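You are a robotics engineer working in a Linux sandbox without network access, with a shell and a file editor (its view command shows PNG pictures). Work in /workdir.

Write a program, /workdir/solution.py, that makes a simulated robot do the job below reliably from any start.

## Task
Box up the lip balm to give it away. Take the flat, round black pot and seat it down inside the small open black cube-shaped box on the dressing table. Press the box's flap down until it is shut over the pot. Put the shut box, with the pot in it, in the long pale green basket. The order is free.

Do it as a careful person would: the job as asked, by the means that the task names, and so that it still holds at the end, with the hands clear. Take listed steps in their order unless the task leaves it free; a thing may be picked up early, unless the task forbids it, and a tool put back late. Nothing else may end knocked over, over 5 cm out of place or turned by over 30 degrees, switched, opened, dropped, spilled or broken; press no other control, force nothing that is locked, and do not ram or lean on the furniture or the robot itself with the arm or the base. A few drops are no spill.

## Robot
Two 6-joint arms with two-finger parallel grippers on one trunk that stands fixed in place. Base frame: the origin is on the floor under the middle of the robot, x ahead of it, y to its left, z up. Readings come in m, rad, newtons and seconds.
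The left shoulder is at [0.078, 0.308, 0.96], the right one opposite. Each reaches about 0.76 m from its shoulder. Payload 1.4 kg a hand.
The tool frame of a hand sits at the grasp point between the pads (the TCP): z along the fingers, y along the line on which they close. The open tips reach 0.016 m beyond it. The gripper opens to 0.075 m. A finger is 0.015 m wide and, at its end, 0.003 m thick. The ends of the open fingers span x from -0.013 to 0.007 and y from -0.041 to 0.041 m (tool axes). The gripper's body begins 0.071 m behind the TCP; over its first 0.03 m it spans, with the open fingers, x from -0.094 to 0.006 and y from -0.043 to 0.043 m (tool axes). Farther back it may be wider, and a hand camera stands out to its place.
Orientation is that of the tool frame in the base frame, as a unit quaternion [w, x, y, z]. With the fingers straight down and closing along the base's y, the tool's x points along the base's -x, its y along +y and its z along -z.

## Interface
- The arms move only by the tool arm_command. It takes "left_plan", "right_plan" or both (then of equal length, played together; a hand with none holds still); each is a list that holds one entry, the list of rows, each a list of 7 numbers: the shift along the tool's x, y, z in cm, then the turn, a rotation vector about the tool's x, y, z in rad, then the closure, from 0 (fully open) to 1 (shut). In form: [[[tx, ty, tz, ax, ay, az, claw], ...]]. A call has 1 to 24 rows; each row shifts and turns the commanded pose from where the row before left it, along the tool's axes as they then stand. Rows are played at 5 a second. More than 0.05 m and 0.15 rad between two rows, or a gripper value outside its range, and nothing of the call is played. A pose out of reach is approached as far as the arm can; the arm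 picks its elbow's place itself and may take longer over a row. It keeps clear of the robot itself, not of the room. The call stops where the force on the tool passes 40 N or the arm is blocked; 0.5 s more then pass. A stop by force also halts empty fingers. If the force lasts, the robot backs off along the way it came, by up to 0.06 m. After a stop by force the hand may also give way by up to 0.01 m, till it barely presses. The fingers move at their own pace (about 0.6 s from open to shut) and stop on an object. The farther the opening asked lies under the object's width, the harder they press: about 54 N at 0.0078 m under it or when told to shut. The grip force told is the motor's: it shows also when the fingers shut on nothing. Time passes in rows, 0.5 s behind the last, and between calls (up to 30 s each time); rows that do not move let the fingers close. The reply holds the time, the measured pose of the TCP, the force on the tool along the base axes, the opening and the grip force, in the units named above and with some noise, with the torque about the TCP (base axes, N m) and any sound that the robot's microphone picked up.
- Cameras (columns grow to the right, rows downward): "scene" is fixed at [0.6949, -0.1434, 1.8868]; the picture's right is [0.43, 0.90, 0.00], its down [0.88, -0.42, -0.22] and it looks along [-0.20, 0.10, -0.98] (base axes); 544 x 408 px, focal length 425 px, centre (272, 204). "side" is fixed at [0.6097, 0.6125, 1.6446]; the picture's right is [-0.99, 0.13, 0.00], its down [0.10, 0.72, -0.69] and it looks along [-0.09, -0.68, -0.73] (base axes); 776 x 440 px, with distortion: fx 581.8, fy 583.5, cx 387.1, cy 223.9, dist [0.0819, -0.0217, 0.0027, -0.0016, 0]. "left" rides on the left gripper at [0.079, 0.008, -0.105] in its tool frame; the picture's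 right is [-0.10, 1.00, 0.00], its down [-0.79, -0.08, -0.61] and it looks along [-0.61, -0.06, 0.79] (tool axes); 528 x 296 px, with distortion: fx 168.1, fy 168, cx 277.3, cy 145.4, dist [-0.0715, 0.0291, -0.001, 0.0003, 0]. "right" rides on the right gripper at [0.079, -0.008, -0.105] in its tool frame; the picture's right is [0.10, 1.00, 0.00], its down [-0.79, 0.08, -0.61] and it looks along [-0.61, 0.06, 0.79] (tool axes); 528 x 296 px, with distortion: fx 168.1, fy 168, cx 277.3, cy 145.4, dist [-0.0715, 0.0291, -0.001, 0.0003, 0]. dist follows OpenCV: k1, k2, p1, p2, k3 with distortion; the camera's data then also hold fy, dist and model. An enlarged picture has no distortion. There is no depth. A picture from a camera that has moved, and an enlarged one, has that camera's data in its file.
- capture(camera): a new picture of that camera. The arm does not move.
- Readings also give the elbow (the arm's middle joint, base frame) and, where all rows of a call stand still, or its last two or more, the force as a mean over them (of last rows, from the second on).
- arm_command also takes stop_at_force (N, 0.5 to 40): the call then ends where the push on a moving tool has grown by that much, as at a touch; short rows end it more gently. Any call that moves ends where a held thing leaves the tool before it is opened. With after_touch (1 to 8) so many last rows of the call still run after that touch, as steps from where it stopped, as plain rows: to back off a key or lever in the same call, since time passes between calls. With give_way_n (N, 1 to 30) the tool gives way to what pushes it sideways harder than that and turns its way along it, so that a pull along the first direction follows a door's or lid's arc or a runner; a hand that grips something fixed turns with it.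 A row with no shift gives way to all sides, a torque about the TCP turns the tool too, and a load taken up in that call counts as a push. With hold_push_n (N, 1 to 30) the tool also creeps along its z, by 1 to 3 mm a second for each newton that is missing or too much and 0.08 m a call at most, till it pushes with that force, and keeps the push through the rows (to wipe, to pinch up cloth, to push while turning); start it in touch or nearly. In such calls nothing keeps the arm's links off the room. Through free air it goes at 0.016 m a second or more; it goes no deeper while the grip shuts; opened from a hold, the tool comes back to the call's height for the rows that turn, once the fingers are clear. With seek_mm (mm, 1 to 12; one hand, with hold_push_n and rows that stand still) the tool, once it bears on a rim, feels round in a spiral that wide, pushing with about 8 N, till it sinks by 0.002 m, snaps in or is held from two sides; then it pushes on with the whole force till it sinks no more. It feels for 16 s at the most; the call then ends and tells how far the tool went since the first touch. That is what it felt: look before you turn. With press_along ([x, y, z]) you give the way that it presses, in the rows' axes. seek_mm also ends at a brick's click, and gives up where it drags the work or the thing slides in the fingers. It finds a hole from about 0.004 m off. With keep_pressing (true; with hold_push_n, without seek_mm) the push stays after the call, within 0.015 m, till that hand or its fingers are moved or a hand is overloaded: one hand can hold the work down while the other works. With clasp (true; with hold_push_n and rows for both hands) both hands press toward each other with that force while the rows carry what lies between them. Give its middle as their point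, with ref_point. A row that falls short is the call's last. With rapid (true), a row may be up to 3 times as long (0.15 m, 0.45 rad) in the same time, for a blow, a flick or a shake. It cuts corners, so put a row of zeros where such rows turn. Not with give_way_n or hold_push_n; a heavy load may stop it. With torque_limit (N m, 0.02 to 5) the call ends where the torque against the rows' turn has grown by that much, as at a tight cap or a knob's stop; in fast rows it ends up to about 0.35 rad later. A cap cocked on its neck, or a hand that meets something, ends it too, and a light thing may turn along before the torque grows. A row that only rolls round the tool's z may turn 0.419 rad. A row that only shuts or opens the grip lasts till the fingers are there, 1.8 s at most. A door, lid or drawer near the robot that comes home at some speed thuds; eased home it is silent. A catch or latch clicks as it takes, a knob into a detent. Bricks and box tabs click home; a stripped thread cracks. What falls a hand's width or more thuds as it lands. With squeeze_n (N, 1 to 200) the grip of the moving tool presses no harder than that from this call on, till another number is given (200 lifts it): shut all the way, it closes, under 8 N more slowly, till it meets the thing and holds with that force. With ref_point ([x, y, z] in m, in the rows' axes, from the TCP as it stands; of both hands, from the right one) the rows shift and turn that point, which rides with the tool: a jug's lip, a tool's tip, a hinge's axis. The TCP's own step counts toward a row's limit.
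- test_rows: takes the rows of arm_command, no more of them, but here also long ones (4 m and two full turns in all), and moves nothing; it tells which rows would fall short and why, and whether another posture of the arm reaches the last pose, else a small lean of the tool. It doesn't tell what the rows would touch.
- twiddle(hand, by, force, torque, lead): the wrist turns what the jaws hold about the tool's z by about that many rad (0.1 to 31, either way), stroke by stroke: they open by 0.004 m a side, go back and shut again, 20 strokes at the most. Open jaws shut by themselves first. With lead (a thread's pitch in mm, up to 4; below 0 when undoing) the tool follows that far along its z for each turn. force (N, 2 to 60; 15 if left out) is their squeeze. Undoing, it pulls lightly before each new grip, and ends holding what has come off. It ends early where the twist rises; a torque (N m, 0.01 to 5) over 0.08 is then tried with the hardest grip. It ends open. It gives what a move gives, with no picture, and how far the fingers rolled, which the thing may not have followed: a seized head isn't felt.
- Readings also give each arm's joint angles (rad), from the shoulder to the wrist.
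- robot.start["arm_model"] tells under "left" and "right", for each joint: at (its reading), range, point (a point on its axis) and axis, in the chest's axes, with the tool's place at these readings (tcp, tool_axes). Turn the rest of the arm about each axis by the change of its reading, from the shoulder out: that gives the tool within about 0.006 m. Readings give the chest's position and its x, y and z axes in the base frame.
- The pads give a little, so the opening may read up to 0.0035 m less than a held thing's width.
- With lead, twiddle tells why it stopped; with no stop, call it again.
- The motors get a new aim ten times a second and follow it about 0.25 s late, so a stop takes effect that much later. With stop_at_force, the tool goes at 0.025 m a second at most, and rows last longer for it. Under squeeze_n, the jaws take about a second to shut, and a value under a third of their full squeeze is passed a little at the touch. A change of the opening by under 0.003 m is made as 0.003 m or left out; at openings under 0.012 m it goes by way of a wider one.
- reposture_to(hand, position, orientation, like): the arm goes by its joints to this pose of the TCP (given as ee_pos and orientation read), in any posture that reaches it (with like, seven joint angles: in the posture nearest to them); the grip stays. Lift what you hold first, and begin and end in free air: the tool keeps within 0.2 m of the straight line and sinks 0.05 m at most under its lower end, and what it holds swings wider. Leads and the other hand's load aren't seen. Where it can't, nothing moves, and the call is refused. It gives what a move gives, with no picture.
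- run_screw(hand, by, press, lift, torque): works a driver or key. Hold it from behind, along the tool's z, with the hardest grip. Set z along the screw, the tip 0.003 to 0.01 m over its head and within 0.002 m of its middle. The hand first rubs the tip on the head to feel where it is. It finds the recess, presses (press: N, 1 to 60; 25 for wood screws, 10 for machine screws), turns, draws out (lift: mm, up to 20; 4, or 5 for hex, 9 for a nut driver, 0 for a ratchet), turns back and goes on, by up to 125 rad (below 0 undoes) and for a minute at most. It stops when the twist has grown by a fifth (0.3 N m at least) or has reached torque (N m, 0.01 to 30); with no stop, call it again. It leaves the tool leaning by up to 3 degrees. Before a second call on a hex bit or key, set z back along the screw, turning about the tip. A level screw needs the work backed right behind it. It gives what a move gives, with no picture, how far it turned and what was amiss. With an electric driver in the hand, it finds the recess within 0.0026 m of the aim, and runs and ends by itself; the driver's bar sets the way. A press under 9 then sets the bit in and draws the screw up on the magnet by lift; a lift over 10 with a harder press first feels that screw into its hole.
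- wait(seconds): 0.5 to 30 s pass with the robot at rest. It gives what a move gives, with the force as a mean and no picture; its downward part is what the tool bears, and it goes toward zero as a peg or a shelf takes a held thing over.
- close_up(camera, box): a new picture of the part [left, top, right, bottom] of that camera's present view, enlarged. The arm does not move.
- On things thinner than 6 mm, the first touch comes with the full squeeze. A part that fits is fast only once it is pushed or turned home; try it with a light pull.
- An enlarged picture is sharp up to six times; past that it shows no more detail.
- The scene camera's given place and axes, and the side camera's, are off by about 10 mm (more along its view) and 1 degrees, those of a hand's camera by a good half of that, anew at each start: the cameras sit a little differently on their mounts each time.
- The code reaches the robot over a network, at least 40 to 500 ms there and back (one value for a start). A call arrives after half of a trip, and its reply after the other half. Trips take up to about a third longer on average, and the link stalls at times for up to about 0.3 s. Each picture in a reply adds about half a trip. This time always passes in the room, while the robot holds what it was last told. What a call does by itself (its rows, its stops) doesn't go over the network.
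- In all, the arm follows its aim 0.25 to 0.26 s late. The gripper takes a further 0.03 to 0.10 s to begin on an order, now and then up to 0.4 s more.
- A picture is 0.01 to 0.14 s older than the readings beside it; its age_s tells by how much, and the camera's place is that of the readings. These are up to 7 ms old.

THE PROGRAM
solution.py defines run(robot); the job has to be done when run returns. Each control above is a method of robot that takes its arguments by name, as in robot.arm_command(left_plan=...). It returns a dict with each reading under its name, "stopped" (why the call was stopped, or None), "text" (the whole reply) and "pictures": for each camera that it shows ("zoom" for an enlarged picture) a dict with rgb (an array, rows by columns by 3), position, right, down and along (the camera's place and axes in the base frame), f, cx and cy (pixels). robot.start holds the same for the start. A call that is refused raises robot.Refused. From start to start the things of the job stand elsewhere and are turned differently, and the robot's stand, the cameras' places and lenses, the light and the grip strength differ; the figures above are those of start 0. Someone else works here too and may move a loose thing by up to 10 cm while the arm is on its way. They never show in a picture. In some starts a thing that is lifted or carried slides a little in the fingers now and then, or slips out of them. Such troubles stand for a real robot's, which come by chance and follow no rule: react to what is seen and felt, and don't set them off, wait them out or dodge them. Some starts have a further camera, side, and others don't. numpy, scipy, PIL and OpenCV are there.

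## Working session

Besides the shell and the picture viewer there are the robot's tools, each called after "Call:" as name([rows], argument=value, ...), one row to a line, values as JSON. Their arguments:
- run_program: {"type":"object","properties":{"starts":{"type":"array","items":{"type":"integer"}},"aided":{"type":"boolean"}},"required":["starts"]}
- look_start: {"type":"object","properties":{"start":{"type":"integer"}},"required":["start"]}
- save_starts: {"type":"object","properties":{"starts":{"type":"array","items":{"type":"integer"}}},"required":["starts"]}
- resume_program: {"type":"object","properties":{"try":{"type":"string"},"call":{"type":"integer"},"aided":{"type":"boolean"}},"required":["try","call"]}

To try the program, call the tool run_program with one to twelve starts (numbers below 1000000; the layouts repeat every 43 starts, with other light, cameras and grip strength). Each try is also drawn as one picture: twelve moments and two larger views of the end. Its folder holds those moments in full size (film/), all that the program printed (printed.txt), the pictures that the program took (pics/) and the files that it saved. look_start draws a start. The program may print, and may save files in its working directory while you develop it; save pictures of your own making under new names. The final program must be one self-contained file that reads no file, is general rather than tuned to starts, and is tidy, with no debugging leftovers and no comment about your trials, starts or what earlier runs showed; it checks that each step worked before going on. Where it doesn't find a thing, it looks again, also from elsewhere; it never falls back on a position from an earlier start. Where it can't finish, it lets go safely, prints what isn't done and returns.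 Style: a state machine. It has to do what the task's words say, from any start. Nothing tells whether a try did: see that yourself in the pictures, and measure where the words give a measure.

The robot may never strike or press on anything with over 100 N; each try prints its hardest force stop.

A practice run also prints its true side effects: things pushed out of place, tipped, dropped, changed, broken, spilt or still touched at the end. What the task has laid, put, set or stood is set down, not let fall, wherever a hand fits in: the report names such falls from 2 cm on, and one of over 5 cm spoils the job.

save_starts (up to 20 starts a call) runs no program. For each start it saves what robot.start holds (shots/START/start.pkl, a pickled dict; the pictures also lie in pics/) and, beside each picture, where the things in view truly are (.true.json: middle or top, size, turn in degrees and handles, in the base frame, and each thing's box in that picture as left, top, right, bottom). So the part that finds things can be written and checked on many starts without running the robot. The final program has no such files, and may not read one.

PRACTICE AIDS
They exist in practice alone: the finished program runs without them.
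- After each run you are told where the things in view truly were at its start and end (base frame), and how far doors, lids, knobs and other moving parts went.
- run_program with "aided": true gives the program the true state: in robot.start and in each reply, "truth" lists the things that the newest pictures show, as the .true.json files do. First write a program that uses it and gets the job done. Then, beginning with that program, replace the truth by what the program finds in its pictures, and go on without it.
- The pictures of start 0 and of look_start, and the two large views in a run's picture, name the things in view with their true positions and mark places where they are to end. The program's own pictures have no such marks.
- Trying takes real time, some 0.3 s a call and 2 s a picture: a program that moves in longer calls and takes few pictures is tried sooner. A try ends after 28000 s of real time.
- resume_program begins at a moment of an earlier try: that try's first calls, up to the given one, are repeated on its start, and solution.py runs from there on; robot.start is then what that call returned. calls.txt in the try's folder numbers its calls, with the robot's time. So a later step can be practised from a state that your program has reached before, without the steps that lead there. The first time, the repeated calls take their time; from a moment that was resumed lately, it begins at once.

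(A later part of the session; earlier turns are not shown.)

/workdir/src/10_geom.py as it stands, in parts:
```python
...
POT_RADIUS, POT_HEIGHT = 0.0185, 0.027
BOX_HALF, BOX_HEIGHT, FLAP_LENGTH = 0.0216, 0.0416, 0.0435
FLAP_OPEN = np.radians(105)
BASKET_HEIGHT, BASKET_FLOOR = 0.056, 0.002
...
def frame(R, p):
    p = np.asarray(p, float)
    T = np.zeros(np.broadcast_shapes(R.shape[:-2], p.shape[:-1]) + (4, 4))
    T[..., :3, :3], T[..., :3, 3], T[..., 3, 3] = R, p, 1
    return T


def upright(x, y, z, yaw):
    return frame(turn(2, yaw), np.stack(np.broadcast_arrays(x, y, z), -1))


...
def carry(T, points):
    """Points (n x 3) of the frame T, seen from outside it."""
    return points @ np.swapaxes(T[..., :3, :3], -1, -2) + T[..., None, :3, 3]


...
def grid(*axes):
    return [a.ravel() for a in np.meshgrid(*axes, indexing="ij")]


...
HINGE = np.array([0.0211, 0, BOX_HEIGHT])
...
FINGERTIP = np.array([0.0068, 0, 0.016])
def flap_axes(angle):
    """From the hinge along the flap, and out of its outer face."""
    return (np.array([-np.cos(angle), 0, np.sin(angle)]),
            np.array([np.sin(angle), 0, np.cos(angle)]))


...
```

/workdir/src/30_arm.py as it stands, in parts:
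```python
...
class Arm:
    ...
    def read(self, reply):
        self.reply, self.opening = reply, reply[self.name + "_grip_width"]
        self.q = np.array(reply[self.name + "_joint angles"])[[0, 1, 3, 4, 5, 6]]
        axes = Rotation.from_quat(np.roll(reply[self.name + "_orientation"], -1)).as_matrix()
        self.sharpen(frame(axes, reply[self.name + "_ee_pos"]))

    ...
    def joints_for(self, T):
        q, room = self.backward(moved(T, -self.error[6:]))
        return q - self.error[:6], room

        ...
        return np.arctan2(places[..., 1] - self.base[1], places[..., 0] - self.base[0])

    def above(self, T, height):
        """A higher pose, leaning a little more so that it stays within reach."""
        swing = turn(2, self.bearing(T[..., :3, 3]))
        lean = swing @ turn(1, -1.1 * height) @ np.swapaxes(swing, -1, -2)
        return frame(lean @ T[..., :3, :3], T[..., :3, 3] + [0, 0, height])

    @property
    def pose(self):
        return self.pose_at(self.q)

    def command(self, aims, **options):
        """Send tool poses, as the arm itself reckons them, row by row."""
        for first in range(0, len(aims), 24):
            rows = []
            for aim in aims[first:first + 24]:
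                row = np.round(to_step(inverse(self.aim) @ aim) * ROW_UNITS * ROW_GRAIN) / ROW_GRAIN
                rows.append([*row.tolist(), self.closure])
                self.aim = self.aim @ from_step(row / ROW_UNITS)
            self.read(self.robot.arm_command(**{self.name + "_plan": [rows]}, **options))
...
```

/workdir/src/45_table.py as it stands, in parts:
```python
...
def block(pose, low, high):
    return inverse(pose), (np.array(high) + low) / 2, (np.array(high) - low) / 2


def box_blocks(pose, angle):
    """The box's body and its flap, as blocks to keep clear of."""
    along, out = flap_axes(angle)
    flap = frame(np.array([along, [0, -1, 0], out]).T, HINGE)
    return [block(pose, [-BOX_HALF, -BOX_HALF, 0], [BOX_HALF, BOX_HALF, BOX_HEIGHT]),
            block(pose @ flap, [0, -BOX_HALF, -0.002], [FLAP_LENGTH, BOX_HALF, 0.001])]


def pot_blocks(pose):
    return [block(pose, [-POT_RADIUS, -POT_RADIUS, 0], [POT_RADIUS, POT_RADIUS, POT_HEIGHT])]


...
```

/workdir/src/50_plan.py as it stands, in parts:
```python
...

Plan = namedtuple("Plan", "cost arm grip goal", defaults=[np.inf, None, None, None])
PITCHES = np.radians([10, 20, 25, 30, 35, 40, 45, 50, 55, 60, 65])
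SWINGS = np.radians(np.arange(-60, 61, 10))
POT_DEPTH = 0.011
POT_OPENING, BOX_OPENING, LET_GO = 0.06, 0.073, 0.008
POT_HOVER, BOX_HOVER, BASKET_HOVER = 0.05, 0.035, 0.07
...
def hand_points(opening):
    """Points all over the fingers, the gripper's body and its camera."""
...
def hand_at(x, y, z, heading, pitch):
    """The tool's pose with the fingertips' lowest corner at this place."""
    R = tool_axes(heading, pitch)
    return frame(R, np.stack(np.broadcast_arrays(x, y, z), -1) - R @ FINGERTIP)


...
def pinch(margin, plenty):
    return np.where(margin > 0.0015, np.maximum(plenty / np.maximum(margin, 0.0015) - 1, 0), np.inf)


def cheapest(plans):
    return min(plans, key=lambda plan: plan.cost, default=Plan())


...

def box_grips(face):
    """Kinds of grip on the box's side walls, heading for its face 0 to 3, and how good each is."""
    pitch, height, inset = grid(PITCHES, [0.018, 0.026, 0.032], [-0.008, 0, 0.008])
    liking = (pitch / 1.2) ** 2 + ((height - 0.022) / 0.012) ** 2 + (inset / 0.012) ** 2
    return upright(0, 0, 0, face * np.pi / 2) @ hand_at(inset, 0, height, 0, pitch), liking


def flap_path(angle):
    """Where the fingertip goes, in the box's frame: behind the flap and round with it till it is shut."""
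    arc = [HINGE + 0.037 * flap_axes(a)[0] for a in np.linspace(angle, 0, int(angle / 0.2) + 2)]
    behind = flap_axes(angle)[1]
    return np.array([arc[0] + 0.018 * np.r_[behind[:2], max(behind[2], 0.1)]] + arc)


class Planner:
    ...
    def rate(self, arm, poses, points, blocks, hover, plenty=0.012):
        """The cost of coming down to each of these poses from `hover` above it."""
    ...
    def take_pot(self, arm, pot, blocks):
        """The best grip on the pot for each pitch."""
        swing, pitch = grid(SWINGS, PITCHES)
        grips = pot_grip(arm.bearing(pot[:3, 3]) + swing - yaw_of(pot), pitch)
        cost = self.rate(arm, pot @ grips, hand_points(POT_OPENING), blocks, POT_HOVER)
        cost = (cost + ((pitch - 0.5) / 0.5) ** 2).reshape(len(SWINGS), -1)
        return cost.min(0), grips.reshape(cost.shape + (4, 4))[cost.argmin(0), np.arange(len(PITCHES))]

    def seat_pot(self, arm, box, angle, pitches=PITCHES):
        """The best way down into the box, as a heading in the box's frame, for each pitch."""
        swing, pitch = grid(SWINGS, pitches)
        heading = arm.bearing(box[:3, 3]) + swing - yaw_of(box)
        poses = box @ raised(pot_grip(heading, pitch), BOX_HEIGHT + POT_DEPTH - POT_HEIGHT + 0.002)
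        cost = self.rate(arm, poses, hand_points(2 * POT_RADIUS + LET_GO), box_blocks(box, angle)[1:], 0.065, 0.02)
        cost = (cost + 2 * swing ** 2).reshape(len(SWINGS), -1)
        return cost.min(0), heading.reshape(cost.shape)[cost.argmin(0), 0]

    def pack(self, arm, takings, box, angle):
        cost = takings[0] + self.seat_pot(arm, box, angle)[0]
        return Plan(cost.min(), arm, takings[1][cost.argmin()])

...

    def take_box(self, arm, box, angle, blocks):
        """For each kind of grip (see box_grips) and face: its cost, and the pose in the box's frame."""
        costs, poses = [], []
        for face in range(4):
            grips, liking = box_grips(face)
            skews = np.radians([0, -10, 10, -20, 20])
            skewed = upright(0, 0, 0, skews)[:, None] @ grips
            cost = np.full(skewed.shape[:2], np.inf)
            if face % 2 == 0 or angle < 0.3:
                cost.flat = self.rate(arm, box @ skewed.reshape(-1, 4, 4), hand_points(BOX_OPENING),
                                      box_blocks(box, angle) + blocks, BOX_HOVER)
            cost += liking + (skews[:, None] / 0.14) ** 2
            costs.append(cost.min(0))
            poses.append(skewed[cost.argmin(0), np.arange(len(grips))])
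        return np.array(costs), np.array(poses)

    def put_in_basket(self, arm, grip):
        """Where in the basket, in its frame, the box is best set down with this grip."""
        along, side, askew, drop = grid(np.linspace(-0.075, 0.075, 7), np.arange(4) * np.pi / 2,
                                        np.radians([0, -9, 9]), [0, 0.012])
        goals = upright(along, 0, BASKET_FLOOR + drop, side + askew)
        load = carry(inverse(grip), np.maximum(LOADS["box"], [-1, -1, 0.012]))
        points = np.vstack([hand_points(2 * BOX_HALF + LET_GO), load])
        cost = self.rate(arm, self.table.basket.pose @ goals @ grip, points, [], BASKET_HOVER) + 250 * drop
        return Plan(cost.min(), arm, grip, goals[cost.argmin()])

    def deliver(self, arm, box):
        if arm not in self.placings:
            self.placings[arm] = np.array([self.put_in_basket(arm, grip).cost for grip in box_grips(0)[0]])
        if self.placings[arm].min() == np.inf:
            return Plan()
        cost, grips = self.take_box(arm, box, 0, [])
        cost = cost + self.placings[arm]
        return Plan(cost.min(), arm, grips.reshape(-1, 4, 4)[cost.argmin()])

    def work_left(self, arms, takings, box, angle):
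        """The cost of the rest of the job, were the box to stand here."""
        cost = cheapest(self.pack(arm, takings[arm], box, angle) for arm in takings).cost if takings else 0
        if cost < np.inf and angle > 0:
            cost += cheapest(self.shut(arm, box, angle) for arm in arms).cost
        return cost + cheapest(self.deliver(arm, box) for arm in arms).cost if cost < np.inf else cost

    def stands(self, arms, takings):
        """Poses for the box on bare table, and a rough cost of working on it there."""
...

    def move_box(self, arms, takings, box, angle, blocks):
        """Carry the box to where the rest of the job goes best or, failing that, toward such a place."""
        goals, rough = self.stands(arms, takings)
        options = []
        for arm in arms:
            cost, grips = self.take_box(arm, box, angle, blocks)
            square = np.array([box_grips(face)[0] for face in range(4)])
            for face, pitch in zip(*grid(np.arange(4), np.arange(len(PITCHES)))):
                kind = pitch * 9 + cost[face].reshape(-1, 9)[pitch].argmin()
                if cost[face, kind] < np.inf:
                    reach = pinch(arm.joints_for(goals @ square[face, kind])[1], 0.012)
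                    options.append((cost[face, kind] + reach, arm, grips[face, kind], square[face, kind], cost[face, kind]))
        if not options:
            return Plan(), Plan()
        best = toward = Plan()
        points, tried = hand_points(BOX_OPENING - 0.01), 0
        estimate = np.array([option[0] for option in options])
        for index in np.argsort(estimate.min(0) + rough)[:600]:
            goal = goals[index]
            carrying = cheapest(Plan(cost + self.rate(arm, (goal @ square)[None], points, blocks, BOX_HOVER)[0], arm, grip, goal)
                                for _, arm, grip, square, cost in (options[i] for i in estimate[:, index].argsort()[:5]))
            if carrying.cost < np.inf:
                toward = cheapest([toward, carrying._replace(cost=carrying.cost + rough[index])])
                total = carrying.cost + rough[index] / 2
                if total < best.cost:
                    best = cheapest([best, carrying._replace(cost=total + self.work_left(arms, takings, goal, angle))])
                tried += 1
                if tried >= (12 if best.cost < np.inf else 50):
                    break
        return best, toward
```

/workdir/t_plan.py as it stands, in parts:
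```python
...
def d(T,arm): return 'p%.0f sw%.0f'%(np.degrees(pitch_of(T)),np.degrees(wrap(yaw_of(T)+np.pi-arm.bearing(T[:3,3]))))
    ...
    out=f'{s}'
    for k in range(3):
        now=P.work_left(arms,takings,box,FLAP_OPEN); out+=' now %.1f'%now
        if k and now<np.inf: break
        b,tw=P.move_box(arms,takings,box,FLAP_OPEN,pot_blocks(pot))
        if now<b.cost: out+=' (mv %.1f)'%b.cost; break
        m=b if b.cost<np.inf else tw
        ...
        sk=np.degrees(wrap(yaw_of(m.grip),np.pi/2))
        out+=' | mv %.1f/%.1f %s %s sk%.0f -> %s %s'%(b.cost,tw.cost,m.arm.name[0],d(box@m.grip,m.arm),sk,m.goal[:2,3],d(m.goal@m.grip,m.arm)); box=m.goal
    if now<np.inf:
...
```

```bash
cd /workdir && python3 - <<'EOF'
s=open('src/50_plan.py').read()
a=s.index('    def take_box'); b=s.index('    def put_in_basket')
s=s[:a]+'''    def take_box(self, arm, box, angle, blocks, skews):
        """For each face and kind of grip (see box_grips): its cost, and the pose in the box's frame."""
        costs, poses = [], []
        for face in range(4):
            grips, liking = box_grips(face)
            skewed = upright(0, 0, 0, skews)[:, None] @ grips
            cost = np.full(skewed.shape[:2], np.inf)
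            if face % 2 == 0 or angle == 0:
                cost.flat = self.rate(arm, box @ skewed.reshape(-1, 4, 4), hand_points(BOX_OPENING),
                                      box_blocks(box, angle) + blocks, BOX_HOVER)
            # Held askew, the far corner has to lie between the pads.
            short = (abs(skews[:, None]) > 0.2) & (carry(box_grips(0)[0], FINGERTIP[None])[:, 0, 0] < 0.004)
            cost += liking + np.minimum(skews[:, None] / 0.14, 2.5) ** 2 + 6 * short
            costs.append(cost.min(0))
            poses.append(skewed[cost.argmin(0), np.arange(len(grips))])
        return np.array(costs), np.array(poses)

'''.replace('np.minimum(skews[:, None] / 0.14, 2.5)','np.minimum(abs(skews[:, None]) / 0.14, 2.5)')+s[b:]
s=s.replace("self.take_box(arm, box, 0, [])","self.take_box(arm, box, 0, [], SKEWS[:3])")
s=s.replace("POT_DEPTH = 0.011","SKEWS = np.radians([0, -10, 10, -20, 20, -32, 32, -44, 44])\nPOT_DEPTH = 0.011")
s=s.replace("cost = takings[0] + self.seat_pot(arm, box, angle)[0]","cost = takings[0] + 2 * self.seat_pot(arm, box, angle)[0]")
a=s.index('    def move_box')
s=s[:a]+'''    def move_box(self, arms, takings, box, angle, blocks):
        grips = []
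        for arm in arms:
            cost, poses = self.take_box(arm, box, angle, blocks, SKEWS)
            cost, poses = cost.reshape(4 * len(PITCHES), -1), poses.reshape(4 * len(PITCHES), -1, 4, 4)
            grips += [Plan(c.min(), arm, p[c.argmin()]) for c, p in zip(cost, poses) if c.min() < np.inf]
        return self.best_stand(arms, takings, grips, angle, blocks) if grips else Plan()

    def best_stand(self, arms, takings, grips, angle, blocks):
        """Where to carry the box with one of these grips, for the rest of the job to go best."""
        goals, rough = self.stands(arms, takings)
        estimate = np.array([plan.cost + pinch(plan.arm.joints_for(goals @ plan.grip)[1], 0.012) for plan in grips])
        points, plans = hand_points(BOX_OPENING), []
        for index in np.argsort(estimate.min(0) + rough)[:600]:
            goal = goals[index]
            carrying = cheapest(
                Plan(cost + self.rate(arm, (goal @ grip)[None], points, blocks, BOX_HOVER)[0], arm, grip, goal)
                for cost, arm, grip, _ in (grips[i] for i in estimate[:, index].argsort()[:5]))
            if carrying.cost < np.inf:
                # A poor stand is no dead end: the box can be moved on from there.
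                rest = min(self.work_left(arms, takings, goal, angle), self.least_placing + ONE_MOVE * 3 + rough[index])
                plans.append(carrying._replace(cost=carrying.cost + rough[index] / 2 + rest))
            if len(plans) == 20:
                break
        return cheapest(plans)
'''
s=s.replace('''    def work_left(''','''    @property
    def least_placing(self):
        return min((cost.min() for cost in self.placings.values()), default=0)

    def work_left(''')
s=s.replace("POT_DEPTH = 0.011","ONE_MOVE = 1.5\nPOT_DEPTH = 0.011")
open('src/50_plan.py','w').write(s)
s=open('t_plan.py').read()
s=s.replace("        if k and now<np.inf: break\n","").replace("b,tw=P.move_box","b=tw=P.move_box").replace("if now<b.cost:","if now<b.cost+ONE_MOVE:").replace("range(3)","range(4)").replace("mv %.1f/%.1f","mv %.1f").replace("b.cost,tw.cost,","b.cost,")
open('t_plan.py','w').write(s)
EOF
export OMP_NUM_THREADS=1; (timeout 550 python3 t_plan.py "range(0,43,2)" > /tmp/p0.txt 2>&1 &) ; timeout 550 python3 t_plan.py "range(1,43,2)" > /tmp/p1.txt 2>&1; sleep 30; sort -n /tmp/p0.txt /tmp/p1.txt | cut -c1-230
```

```text
0 now inf | mv 3.9 r p50 sw3 sk0 -> [ 0.57 -0.06] p50 sw-41 now 1.5 (mv 2.7) | pack 0.4 p40 rel20 shut 0.5r dl 0.6r p25 sw-40 put 0.0 dr0 6s
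1 now inf | mv 16.2 r p60 sw45 sk-20 -> [ 0.615 -0.08 ] p60 sw-57 now 3.5 (mv 6.8) | pack 0.7 p50 rel19 shut 0.8r dl 1.9r p35 sw-37 put 1.3 dr0 4s
2 now inf | mv 6.3 r p50 sw-27 sk-0 -> [0.525 0.   ] p50 sw74 now 3.1 (mv 2.2) | pack 1.8 p45 rel-42 shut 0.3r dl 0.9r p20 sw-18 put 0.7 dr0 10s
3 now 10.7 | mv 3.5 r p35 sw29 sk0 -> [ 0.57 -0.04] p35 sw-57 now 1.1 (mv 2.4) | pack 0.0 p35 rel4 shut 0.5r dl 0.5r p30 sw33 put 0.0 dr0 5s
4 now 1.9 (mv 3.0) | pack 0.1 p35 rel7 shut 0.5l dl 1.3r p40 sw35 put 0.6 dr0 4s
5 now inf | mv 17.6 r p55 sw33 sk-32 -> [ 0.57 -0.08] p55 sw-70 now 3.0 (mv 3.9) | pack 0.5 p45 rel22 shut 0.5r dl 1.9r p25 sw-38 put 1.4 dr0 5s
6 now 14.4 (mv 17.9) | pack 8.6 p35 rel-151 shut 0.8l dl 5.0r p45 sw-30 put 3.7 dr0 2s
7 now 14.3 | mv 9.1 r p40 sw42 sk-0 -> [ 0.57 -0.06] p40 sw65 now 5.2 (mv 4.9) | pack 3.3 p50 rel-55 shut 0.3r dl 1.7r p30 sw-25 put 1.2 dr0 5s
8 now inf | mv 16.5 l p55 sw-29 sk-0 -> [0.57 0.06] p55 sw56 now 8.5 (mv 7.6) | pack 7.6 p25 rel-125 shut 0.4l dl 0.5r p35 sw-5 put 0.0 dr0 5s
9 now 6.6 | mv 4.0 l p60 sw23 sk0 -> [ 0.57 -0.04] p60 sw-12 now 1.6 (mv 3.1) | pack 0.2 p35 rel-11 shut 0.4r dl 1.0r p25 sw18 put 0.7 dr0 6s
10 now inf | mv 5.4 r p35 sw-30 sk-0 -> [ 0.51 -0.08] p35 sw94 now 1.5 (mv 1.9) | pack 0.3 p40 rel-20 shut 0.3r dl 0.9r p25 sw4 put 0.6 dr0 10s
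11 now 7.8 (mv 12.0) | pack 2.8 p25 rel141 shut 0.4r dl 4.6r p35 sw-13 put 3.2 dr0 3s
12 now 1.0 (mv 1.7) | pack 0.2 p40 rel-9 shut 0.3r dl 0.5r p30 sw18 put 0.2 dr0 5s
13 now 5.9 | mv 3.4 r p45 sw8 sk0 -> [ 0.57 -0.02] p45 sw-59 now 1.2 (mv 2.3) | pack 0.0 p35 rel2 shut 0.6r dl 0.5r p30 sw31 put 0.0 dr0 8s
14 now 11.1 | mv 7.3 r p50 sw13 sk0 -> [ 0.57 -0.02] p50 sw-59 now 4.9 (mv 6.0) | pack 0.0 p35 rel2 shut 0.6r dl 4.3r p30 sw31 put 3.2 dr0 5s
15 now inf | mv 5.6 r p45 sw-41 sk-0 -> [ 0.525 -0.02 ] p45 sw75 now 2.7 (mv 2.0) | pack 1.7 p40 rel-40 shut 0.3r dl 0.7r p20 sw-16 put 0.4 dr0 11s
16 now inf | mv 8.9 r p40 sw-54 sk-0 -> [ 0.57 -0.06] p40 sw65 now 4.7 (mv 9.2) | pack 3.3 p55 rel-55 shut 0.3r dl 1.2r p40 sw-25 put 0.6 dr0 6s
17 now 4.9 | mv 3.1 r p30 sw-10 sk0 -> [0.525 0.   ] p30 sw-63 now 1.7 (mv 2.1) | pack 0.0 p30 rel3 shut 0.3l dl 1.4r p30 sw27 put 0.9 dr0 10s
18 now inf | mv 11.3 r p60 sw1 sk0 -> [ 0.615 -0.04 ] p60 sw-57 now 4.1 (mv 7.2) | pack 0.3 p45 rel1 shut 0.9r dl 2.9r p50 sw35 put 1.0 dr0 3s
19 now inf | mv 16.3 l p60 sw-38 sk-0 -> [0.525 0.   ] p60 sw64 now 9.3 | mv 5.2 r p20 sw-3 sk-0 -> [ 0.51 -0.06] p20 sw92 now 2.1 (mv 2.4) | pack 0.5 p40 rel-21 shut 0.3r dl 1.3r p20 sw2 put 1.1 dr0 13s
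20 now 10.5 | mv 3.8 l p55 sw-39 sk0 -> [0.525 0.02 ] p55 sw1 now 2.0 (mv 2.5) | pack 0.0 p30 rel1 shut 0.1l dl 1.9r p40 sw26 put 1.3 dr0 8s
21 now inf | mv 22.4 r p50 sw0 sk-0 -> [0.615 0.   ] p50 sw47 now 16.8 (mv 20.4) | pack 7.9 p60 rel-77 shut 0.7l dl 8.3r p65 sw-45 put 5.8 dr12 3s
22 now inf | mv 15.9 r p40 sw5 sk-0 -> [ 0.615 -0.1  ] p40 sw56 now 9.2 (mv 16.4) | pack 8.1 p60 rel-69 shut 0.4r dl 0.7r p35 sw-35 put 0.1 dr0 2s
23 now inf | mv 21.9 r p50 sw-48 sk-0 -> [0.615 0.   ] p50 sw47 now 15.8 (mv 19.5) | pack 7.9 p60 rel-77 shut 0.7l dl 7.3r p65 sw-44 put 5.3 dr12 3s
24 now 5.4 (mv 15.3) | pack 2.5 p60 rel-34 shut 0.6r dl 2.4r p50 sw4 put 0.7 dr0 2s
25 now 6.3 (mv 8.4) | pack 2.9 p55 rel47 shut 0.8r dl 2.6r p50 sw-8 put 0.9 dr0 2s
26 now 2.6 (mv 1.6) | pack 1.8 p40 rel-42 shut 0.3r dl 0.5r p30 sw-15 put 0.1 dr0 4s
27 now inf | mv 18.0 r p55 sw1 sk-0 -> [0.615 0.   ] p55 sw47 now 12.3 (mv 15.4) | pack 7.9 p60 rel-77 shut 0.7l dl 3.8r p50 sw-43 put 1.7 dr0 3s
28 now inf | mv 16.3 r p55 sw12 sk-32 -> [ 0.525 -0.04 ] p55 sw-76 now 2.8 (mv 2.4) | pack 0.5 p40 rel21 shut 0.4r dl 1.9r p20 sw-44 put 1.3 dr0 9s
29 now inf | mv 6.4 r p45 sw41 sk-10 -> [ 0.525 -0.02 ] p45 sw-73 now 1.1 (mv 1.6) | pack 0.0 p35 rel5 shut 0.3l dl 0.8r p20 sw29 put 0.4 dr0 9s
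30 now inf | mv 22.5 r p65 sw-36 sk-10 -> [0.51 0.02] p65 sw15 now 9.8 | mv 4.4 l p35 sw-79 sk10 -> [0.525 0.   ] p35 sw13 now 0.7 (mv 1.4) | pack 0.0 p30 rel3 shut 0.3l dl 0.4r p25 sw27 put 0.0 dr0 14s
31 now inf | mv 23.3 l p50 sw-23 sk-0 -> [0.57 0.  ] p50 sw61 now 19.0 | mv 8.9 r p35 sw-0 sk-0 -> [ 0.57 -0.08] p35 sw67 now 5.1 (mv 9.8) | pack 3.1 p55 rel-53 shut 0.2r dl 1.8r p45 sw-24 put 0.5 dr0 6s
32 now inf | mv 5.8 r p20 sw-17 sk-0 -> [ 0.51 -0.06] p20 sw92 now 2.7 (mv 3.0) | pack 0.5 p40 rel-21 shut 0.3r dl 1.9r p35 sw2 put 1.6 dr0 7s
33 now 24.1 | mv 22.3 r p60 sw22 sk-32 -> [0.57 0.  ] p60 sw58 now 5.6 (mv 6.7) | pack 0.8 p40 rel-30 shut 0.3r dl 4.5r p55 sw-0 put 2.7 dr0 4s
34 now 13.5 | mv 5.0 r p40 sw30 sk-0 -> [ 0.525 -0.04 ] p40 sw76 now 2.3 (mv 2.0) | pack 1.6 p40 rel-39 shut 0.3r dl 0.4r p20 sw-14 put 0.1 dr0 9s
35 now 2.8 (mv 3.2) | pack 0.2 p40 rel-9 shut 0.4l dl 2.3r p40 sw21 put 1.8 dr0 5s
36 now 7.8 (mv 8.3) | pack 2.8 p25 rel-153 shut 0.6r dl 4.4r p30 sw-37 put 3.2 dr0 4s
37 now 3.5 (mv 5.2) | pack 0.3 p45 rel-11 shut 0.3r dl 2.8r p45 sw17 put 1.2 dr0 4s
38 now inf | mv 9.3 r p40 sw15 sk-0 -> [ 0.57 -0.06] p40 sw65 now 5.7 (mv 10.1) | pack 3.3 p55 rel-55 shut 0.3r dl 2.1r p50 sw-26 put 0.8 dr0 6s
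39 now inf | mv 10.4 r p55 sw-39 sk10 -> [ 0.525 -0.06 ] p55 sw74 now 4.4 (mv 3.2) | pack 3.0 p40 rel-52 shut 0.3r dl 1.0r p35 sw-27 put 0.5 dr0 8s
40 now inf | mv 9.8 r p40 sw-71 sk-0 -> [ 0.57 -0.06] p40 sw65 now 5.2 (mv 9.6) | pack 3.3 p55 rel-55 shut 0.3r dl 1.6r p45 sw-25 put 0.4 dr0 5s
41 now inf | mv 8.0 r p35 sw9 sk-0 -> [ 0.57 -0.08] p35 sw68 now 3.8 (mv 3.9) | pack 3.1 p55 rel-53 shut 0.2r dl 0.5r p25 sw-23 put 0.1 dr0 6s
42 now inf | mv 4.6 r p60 sw-25 sk0 -> [0.57 0.  ] p60 sw-62 now 1.2 (mv 2.3) | pack 0.0 p30 rel0 shut 0.6r dl 0.6r p30 sw30 put 0.0 dr0 5s
```

```bash
cd /workdir && python3 - <<'EOF'
s=open('src/50_plan.py').read()
s=s.replace('''Plan = namedtuple("Plan", "cost arm grip goal", defaults=[np.inf, None, None, None])''','''Plan = namedtuple("Plan", "cost arm grip width goal", defaults=[np.inf, None, None, None, None])''')
s=s.replace("SKEWS = np.radians([0, -10, 10, -20, 20, -32, 32, -44, 44])","SKEWS = np.radians([0, -10, 10, -20, 20])")
s=s.replace("POT_OPENING, BOX_OPENING, LET_GO = 0.06, 0.073, 0.008","POT_WIDTH, BOX_WIDTH, WALL_WIDTH = 2 * POT_RADIUS, 2 * BOX_HALF, 0.001\nSPARE, LET_GO = 0.028, 0.008")
s=s.replace("hand_points(POT_OPENING)","hand_points(POT_WIDTH + SPARE)").replace("2 * POT_RADIUS + LET_GO","POT_WIDTH + LET_GO").replace("2 * BOX_HALF + LET_GO","BOX_WIDTH + LET_GO")
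s=s.replace("return Plan(cost.min(), arm, takings[1][cost.argmin()])","return Plan(cost.min(), arm, takings[1][cost.argmin()], POT_WIDTH)")
s=s.replace("return Plan(cost.min(), arm, grip, goals[cost.argmin()])","return Plan(cost.min(), arm, grip, BOX_WIDTH, goals[cost.argmin()])")
a=s.index('def box_grips'); b=s.index('def flap_path')
s=s[:a]+'''def box_grips(width):
    """Kinds of grip across the box or on one wall, heading along x, and a cost for each."""
    if width == WALL_WIDTH:
        pitch, height, inset = grid(PITCHES, [0.029, 0.032], [0, 0.004, 0.008])
        return hand_at(inset, 0, height, 0, pitch), (pitch / 1.2) ** 2 + height * 60
    pitch, height, inset = grid(PITCHES, [0.018, 0.026, 0.032], [-0.008, 0, 0.008])
    liking = (pitch / 1.2) ** 2 + ((height - 0.022) / 0.012) ** 2 + (inset / 0.012) ** 2
    return hand_at(inset, 0, height, 0, pitch), liking


'''+s[b:]
a=s.index('    def take_box'); b=s.index('    def put_in_basket')
s=s[:a]+'''    def take_box(self, arm, box, angle, blocks, extra=0):
        """The best grip on the box for each face and pitch. From the side, an open
        flap is in the way of a grip across the box, so the front wall is pinched."""
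        plans = []
        for face in range(4):
            width = WALL_WIDTH if face % 2 and angle > 0 else BOX_WIDTH
            kinds, liking = box_grips(width)
            grips = upright((width - BOX_WIDTH) / 2, 0, 0, face * np.pi / 2 + SKEWS) @ kinds[:, None]
            cost = self.rate(arm, box @ grips.reshape(-1, 4, 4), hand_points(width + SPARE),
                             box_blocks(box, angle, width == WALL_WIDTH) + blocks, BOX_HOVER)
            cost = cost.reshape(len(kinds), -1) + (liking + extra)[:, None] + (SKEWS / 0.14) ** 2
            for c, poses in zip(cost.reshape(len(PITCHES), -1), grips.reshape(len(PITCHES), -1, 4, 4)):
                plans.append(Plan(c.min(), arm, poses[c.argmin()], width))
        return [plan for plan in plans if plan.cost < np.inf]

'''+s[b:]
a=s.index('    def deliver'); b=s.index('    @property')
s=s[:a]+'''    def deliver(self, arm, box):
        if arm not in self.placings:
            self.placings[arm] = np.array([self.put_in_basket(arm, grip).cost for grip in box_grips(BOX_WIDTH)[0]])
        if self.placings[arm].min() == np.inf:
            return Plan()
        return cheapest(self.take_box(arm, box, 0, [], self.placings[arm]))

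'''+s[b:]
a=s.index('    def move_box'); b=s.index('    def best_stand')
s=s[:a]+'''    def move_box(self, arms, takings, box, angle, blocks):
        grips = [plan for arm in arms for plan in self.take_box(arm, box, angle, blocks)]
        return self.best_stand(arms, takings, grips, angle, blocks) if grips else Plan()

'''+s[b:]
s=s.replace("points, plans = hand_points(BOX_OPENING), []","points, plans = {width: hand_points(width + SPARE) for width in (BOX_WIDTH, WALL_WIDTH)}, []")
s=s.replace('''Plan(cost + self.rate(arm, (goal @ grip)[None], points, blocks, BOX_HOVER)[0], arm, grip, goal)
                for cost, arm, grip, _ in''','''Plan(cost + self.rate(arm, (goal @ grip)[None], points[width], blocks, BOX_HOVER)[0], arm, grip, width, goal)
                for cost, arm, grip, width, _ in''')
open('src/50_plan.py','w').write(s)
s=open('src/45_table.py').read()
a=s.index('def box_blocks'); b=s.index('def pot_blocks')
s=s[:a]+'''def box_blocks(pose, angle, hollow=False):
    """The box's flap, and its body or just its side walls, as blocks to keep clear of."""
    along, out = flap_axes(angle)
    flap = frame(np.array([along, [0, -1, 0], out]).T, HINGE)
    spans = [(-0.035, WALL_WIDTH - BOX_HALF), (BOX_HALF - WALL_WIDTH, 0.035)] if hollow else [(-BOX_HALF, BOX_HALF)]
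    return [block(pose @ flap, [0, -BOX_HALF, -0.002], [FLAP_LENGTH, BOX_HALF, 0.001])] + [
        block(pose, [-BOX_HALF, low, 0], [BOX_HALF, high, BOX_HEIGHT]) for low, high in spans]


'''+s[b:]
open('src/45_table.py','w').write(s)
s=open('src/50_plan.py').read().replace("box_blocks(box, angle)[1:]","box_blocks(box, angle)[:1]")
s=s.replace("POT_WIDTH, BOX_WIDTH, WALL_WIDTH = 2 * POT_RADIUS, 2 * BOX_HALF, 0.001\n","")
open('src/50_plan.py','w').write(s)
s=open('src/10_geom.py').read().replace("FLAP_OPEN =","POT_WIDTH, BOX_WIDTH, WALL_WIDTH = 2 * POT_RADIUS, 2 * BOX_HALF, 0.001\nFLAP_OPEN =")
open('src/10_geom.py','w').write(s)
s=open('t_plan.py').read().replace("m.arm.name[0],d(box@m.grip","m.arm.name[0]+'W'*(m.width<.01),d(box@m.grip")
open('t_plan.py','w').write(s)
EOF
export OMP_NUM_THREADS=1; (timeout 550 python3 t_plan.py "range(0,43,2)" > /tmp/p0.txt 2>&1 &) ; timeout 550 python3 t_plan.py "range(1,43,2)" > /tmp/p1.txt 2>&1; sleep 40; sort -n /tmp/p0.txt /tmp/p1.txt | sed 's/  */ /g' | cut -c1-230
```

```text
0 now inf | mv 3.9 r p50 sw3 sk0 -> [ 0.57 -0.06] p50 sw-41 now 1.5 (mv 2.7) | pack 0.4 p40 rel20 shut 0.5r dl 0.6r p25 sw-40 put 0.0 dr0 7s
1 now inf | mv 15.5 r p55 sw46 sk-20 -> [ 0.615 -0.08 ] p55 sw-57 now 3.5 (mv 6.8) | pack 0.7 p50 rel19 shut 0.8r dl 1.9r p35 sw-37 put 1.3 dr0 4s
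2 now inf | mv 6.3 r p50 sw-27 sk-0 -> [0.525 0. ] p50 sw74 now 3.1 (mv 2.2) | pack 1.8 p45 rel-42 shut 0.3r dl 0.9r p20 sw-18 put 0.7 dr0 12s
3 now 10.7 | mv 3.5 r p35 sw29 sk0 -> [ 0.57 -0.04] p35 sw-57 now 1.1 (mv 2.4) | pack 0.0 p35 rel4 shut 0.5r dl 0.5r p30 sw33 put 0.0 dr0 6s
4 now 1.9 (mv 3.0) | pack 0.1 p35 rel7 shut 0.5l dl 1.3r p40 sw35 put 0.6 dr0 5s
5 now inf | mv 15.6 rW p50 sw-24 sk0 -> [ 0.57 -0.1 ] p50 sw-81 now 7.0 | mv 4.7 r p35 sw9 sk0 -> [ 0.57 -0.04] p35 sw-57 now 2.5 (mv 3.7) | pack 0.0 p35 rel4 shut 0.5r dl 1.9r p30 sw33 put 1.4 dr0 9s
6 now 14.4 (mv 17.9) | pack 8.6 p35 rel-151 shut 0.8l dl 5.0r p45 sw-30 put 3.7 dr0 2s
7 now 14.3 | mv 6.4 rW p45 sw-50 sk-0 -> [ 0.57 -0.02] p45 sw14 now 2.1 (mv 3.6) | pack 0.2 p35 rel-13 shut 0.3r dl 1.6r p30 sw16 put 1.2 dr0 6s
8 now inf | mv 13.3 rW p40 sw9 sk0 -> [ 0.57 -0.1 ] p40 sw-82 now 5.6 | mv 3.3 r p35 sw9 sk0 -> [ 0.57 -0.04] p35 sw-57 now 1.1 (mv 2.3) | pack 0.0 p35 rel4 shut 0.5r dl 0.5r p30 sw33 put 0.0 dr0 9s
9 now 6.6 | mv 4.0 l p60 sw23 sk0 -> [ 0.57 -0.04] p60 sw-12 now 1.6 (mv 3.1) | pack 0.2 p35 rel-11 shut 0.4r dl 1.0r p25 sw18 put 0.7 dr0 7s
10 now inf | mv 5.4 r p35 sw-30 sk-0 -> [ 0.51 -0.08] p35 sw94 now 1.5 (mv 1.9) | pack 0.3 p40 rel-20 shut 0.3r dl 0.9r p25 sw4 put 0.6 dr0 13s
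11 now 7.8 (mv 11.4) | pack 2.8 p25 rel141 shut 0.4r dl 4.6r p35 sw-13 put 3.2 dr0 3s
12 now 1.0 (mv 1.6) | pack 0.2 p40 rel-9 shut 0.3r dl 0.5r p30 sw18 put 0.2 dr0 7s
13 now 5.9 | mv 3.4 r p45 sw8 sk0 -> [ 0.57 -0.02] p45 sw-59 now 1.2 (mv 2.3) | pack 0.0 p35 rel2 shut 0.6r dl 0.5r p30 sw31 put 0.0 dr0 10s
14 now 11.1 | mv 7.3 r p50 sw13 sk0 -> [ 0.57 -0.02] p50 sw-59 now 4.9 (mv 6.0) | pack 0.0 p35 rel2 shut 0.6r dl 4.3r p30 sw31 put 3.2 dr0 6s
15 now inf | mv 5.6 r p45 sw-41 sk-0 -> [ 0.525 -0.02 ] p45 sw75 now 2.7 (mv 2.0) | pack 1.7 p40 rel-40 shut 0.3r dl 0.7r p20 sw-16 put 0.4 dr0 13s
16 now inf | mv 8.9 r p40 sw-54 sk-0 -> [ 0.57 -0.06] p40 sw65 now 4.7 (mv 5.1) | pack 3.3 p55 rel-55 shut 0.3r dl 1.2r p40 sw-25 put 0.6 dr0 7s
17 now 4.9 | mv 3.1 r p30 sw-10 sk0 -> [0.525 0. ] p30 sw-63 now 1.7 (mv 2.1) | pack 0.0 p30 rel3 shut 0.3l dl 1.4r p30 sw27 put 0.9 dr0 14s
18 now inf | mv 11.3 r p60 sw1 sk0 -> [ 0.615 -0.04 ] p60 sw-57 now 4.1 (mv 7.2) | pack 0.3 p45 rel1 shut 0.9r dl 2.9r p50 sw35 put 1.0 dr0 4s
19 now inf | mv 13.6 rW p55 sw2 sk0 -> [ 0.525 -0.08 ] p55 sw-86 now 6.6 | mv 3.2 r p25 sw5 sk0 -> [ 0.525 -0.02 ] p25 sw-61 now 1.8 (mv 2.3) | pack 0.0 p35 rel5 shut 0.3l dl 1.5r p20 sw29 put 1.1 dr0 18s
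20 now 10.5 | mv 3.8 l p55 sw-39 sk0 -> [0.525 0.02 ] p55 sw1 now 2.0 (mv 2.5) | pack 0.0 p30 rel1 shut 0.1l dl 1.9r p40 sw26 put 1.3 dr0 11s
21 now inf | mv 22.4 r p50 sw0 sk-0 -> [0.615 0. ] p50 sw47 now 16.8 (mv 15.5) | pack 7.9 p60 rel-77 shut 0.7l dl 8.3r p65 sw-45 put 5.8 dr12 3s
22 now inf | mv 15.9 r p40 sw5 sk-0 -> [ 0.615 -0.1 ] p40 sw56 now 9.2 | mv 7.1 rW p35 sw-37 sk-0 -> [ 0.615 -0.04 ] p35 sw18 now 1.6 (mv 6.0) | pack 0.5 p45 rel-14 shut 0.6r dl 0.5r p35 sw20 put 0.1 dr0 6s
23 now inf | mv 21.9 r p50 sw-48 sk-0 -> [0.615 0. ] p50 sw47 now 15.8 (mv 14.4) | pack 7.9 p60 rel-77 shut 0.7l dl 7.3r p65 sw-44 put 5.3 dr12 4s
24 now 5.4 (mv 8.9) | pack 2.5 p60 rel-34 shut 0.6r dl 2.4r p50 sw4 put 0.7 dr0 2s
25 now 6.3 (mv 8.4) | pack 2.9 p55 rel47 shut 0.8r dl 2.6r p50 sw-8 put 0.9 dr0 2s
26 now 2.6 (mv 1.6) | pack 1.8 p40 rel-42 shut 0.3r dl 0.5r p30 sw-15 put 0.1 dr0 7s
27 now inf | mv 18.0 r p55 sw1 sk-0 -> [0.615 0. ] p55 sw47 now 12.3 | mv 9.9 rW p55 sw-45 sk-0 -> [0.615 0. ] p55 sw15 now 3.3 (mv 6.6) | pack 0.3 p40 rel-17 shut 0.7r dl 2.3r p40 sw17 put 1.8 dr0 5s
28 now inf | mv 9.2 lW p60 sw6 sk0 -> [0.525 0.02 ] p60 sw-74 now 2.4 (mv 2.3) | pack 0.2 p35 rel16 shut 0.3l dl 1.9r p25 sw40 put 1.3 dr0 13s
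29 now inf | mv 6.5 r p45 sw41 sk-10 -> [ 0.525 -0.02 ] p45 sw-73 now 1.1 (mv 1.6) | pack 0.0 p35 rel5 shut 0.3l dl 0.8r p20 sw29 put 0.4 dr0 13s
30 now inf | mv 6.9 lW p55 sw-56 sk-0 -> [0.525 0. ] p55 sw78 now 0.8 (mv 1.4) | pack 0.2 p30 rel-12 shut 0.4r dl 0.2r p20 sw12 put 0.0 dr0 13s
31 now inf | mv 14.4 rW p35 sw11 sk0 -> [ 0.57 -0.1 ] p35 sw-81 now 7.0 | mv 4.6 r p35 sw9 sk0 -> [ 0.57 -0.04] p35 sw-57 now 2.5 (mv 3.7) | pack 0.0 p35 rel4 shut 0.5r dl 1.9r p45 sw33 put 0.5 dr0 9s
32 now inf | mv 5.8 r p20 sw-17 sk-0 -> [ 0.51 -0.06] p20 sw92 now 2.7 (mv 3.0) | pack 0.5 p40 rel-21 shut 0.3r dl 1.9r p35 sw2 put 1.6 dr0 9s
33 now 24.3 | mv 13.7 lW p55 sw24 sk10 -> [0.57 0.02] p55 sw69 now 5.7 (mv 6.9) | pack 1.0 p40 rel-31 shut 0.2r dl 4.5r p55 sw-2 put 2.7 dr0 6s
34 now 13.7 | mv 5.0 r p40 sw30 sk-0 -> [ 0.525 -0.04 ] p40 sw76 now 2.3 (mv 2.0) | pack 1.6 p40 rel-39 shut 0.3r dl 0.4r p20 sw-14 put 0.1 dr0 11s
35 now 2.8 (mv 3.1) | pack 0.2 p40 rel-9 shut 0.4l dl 2.3r p40 sw21 put 1.8 dr0 7s
36 now 7.8 (mv 8.3) | pack 2.8 p25 rel-153 shut 0.6r dl 4.4r p30 sw-37 put 3.2 dr0 5s
37 now 3.5 (mv 5.2) | pack 0.3 p45 rel-11 shut 0.3r dl 2.8r p45 sw17 put 1.2 dr0 4s
38 now inf | mv 7.3 rW p30 sw-76 sk-0 -> [ 0.57 -0.04] p30 sw16 now 2.7 (mv 4.7) | pack 0.2 p35 rel-11 shut 0.4r dl 2.1r p50 sw18 put 0.8 dr0 6s
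39 now inf | mv 10.5 r p55 sw-39 sk10 -> [ 0.525 -0.06 ] p55 sw74 now 4.4 (mv 3.2) | pack 3.0 p40 rel-52 shut 0.3r dl 1.0r p35 sw-27 put 0.5 dr0 10s
40 now inf | mv 9.8 r p40 sw-71 sk-0 -> [ 0.57 -0.06] p40 sw65 now 5.2 (mv 5.7) | pack 3.3 p55 rel-55 shut 0.3r dl 1.6r p45 sw-25 put 0.4 dr0 6s
41 now inf | mv 6.3 lW p40 sw-26 sk-0 -> [0.57 0. ] p40 sw60 now 1.5 (mv 2.7) | pack 0.8 p40 rel-30 shut 0.3r dl 0.4r p30 sw-0 put 0.1 dr0 6s
42 now inf | mv 4.6 r p60 sw-25 sk0 -> [0.57 0. ] p60 sw-62 now 1.2 (mv 2.3) | pack 0.0 p30 rel0 shut 0.6r dl 0.6r p30 sw30 put 0.0 dr0 5s
```

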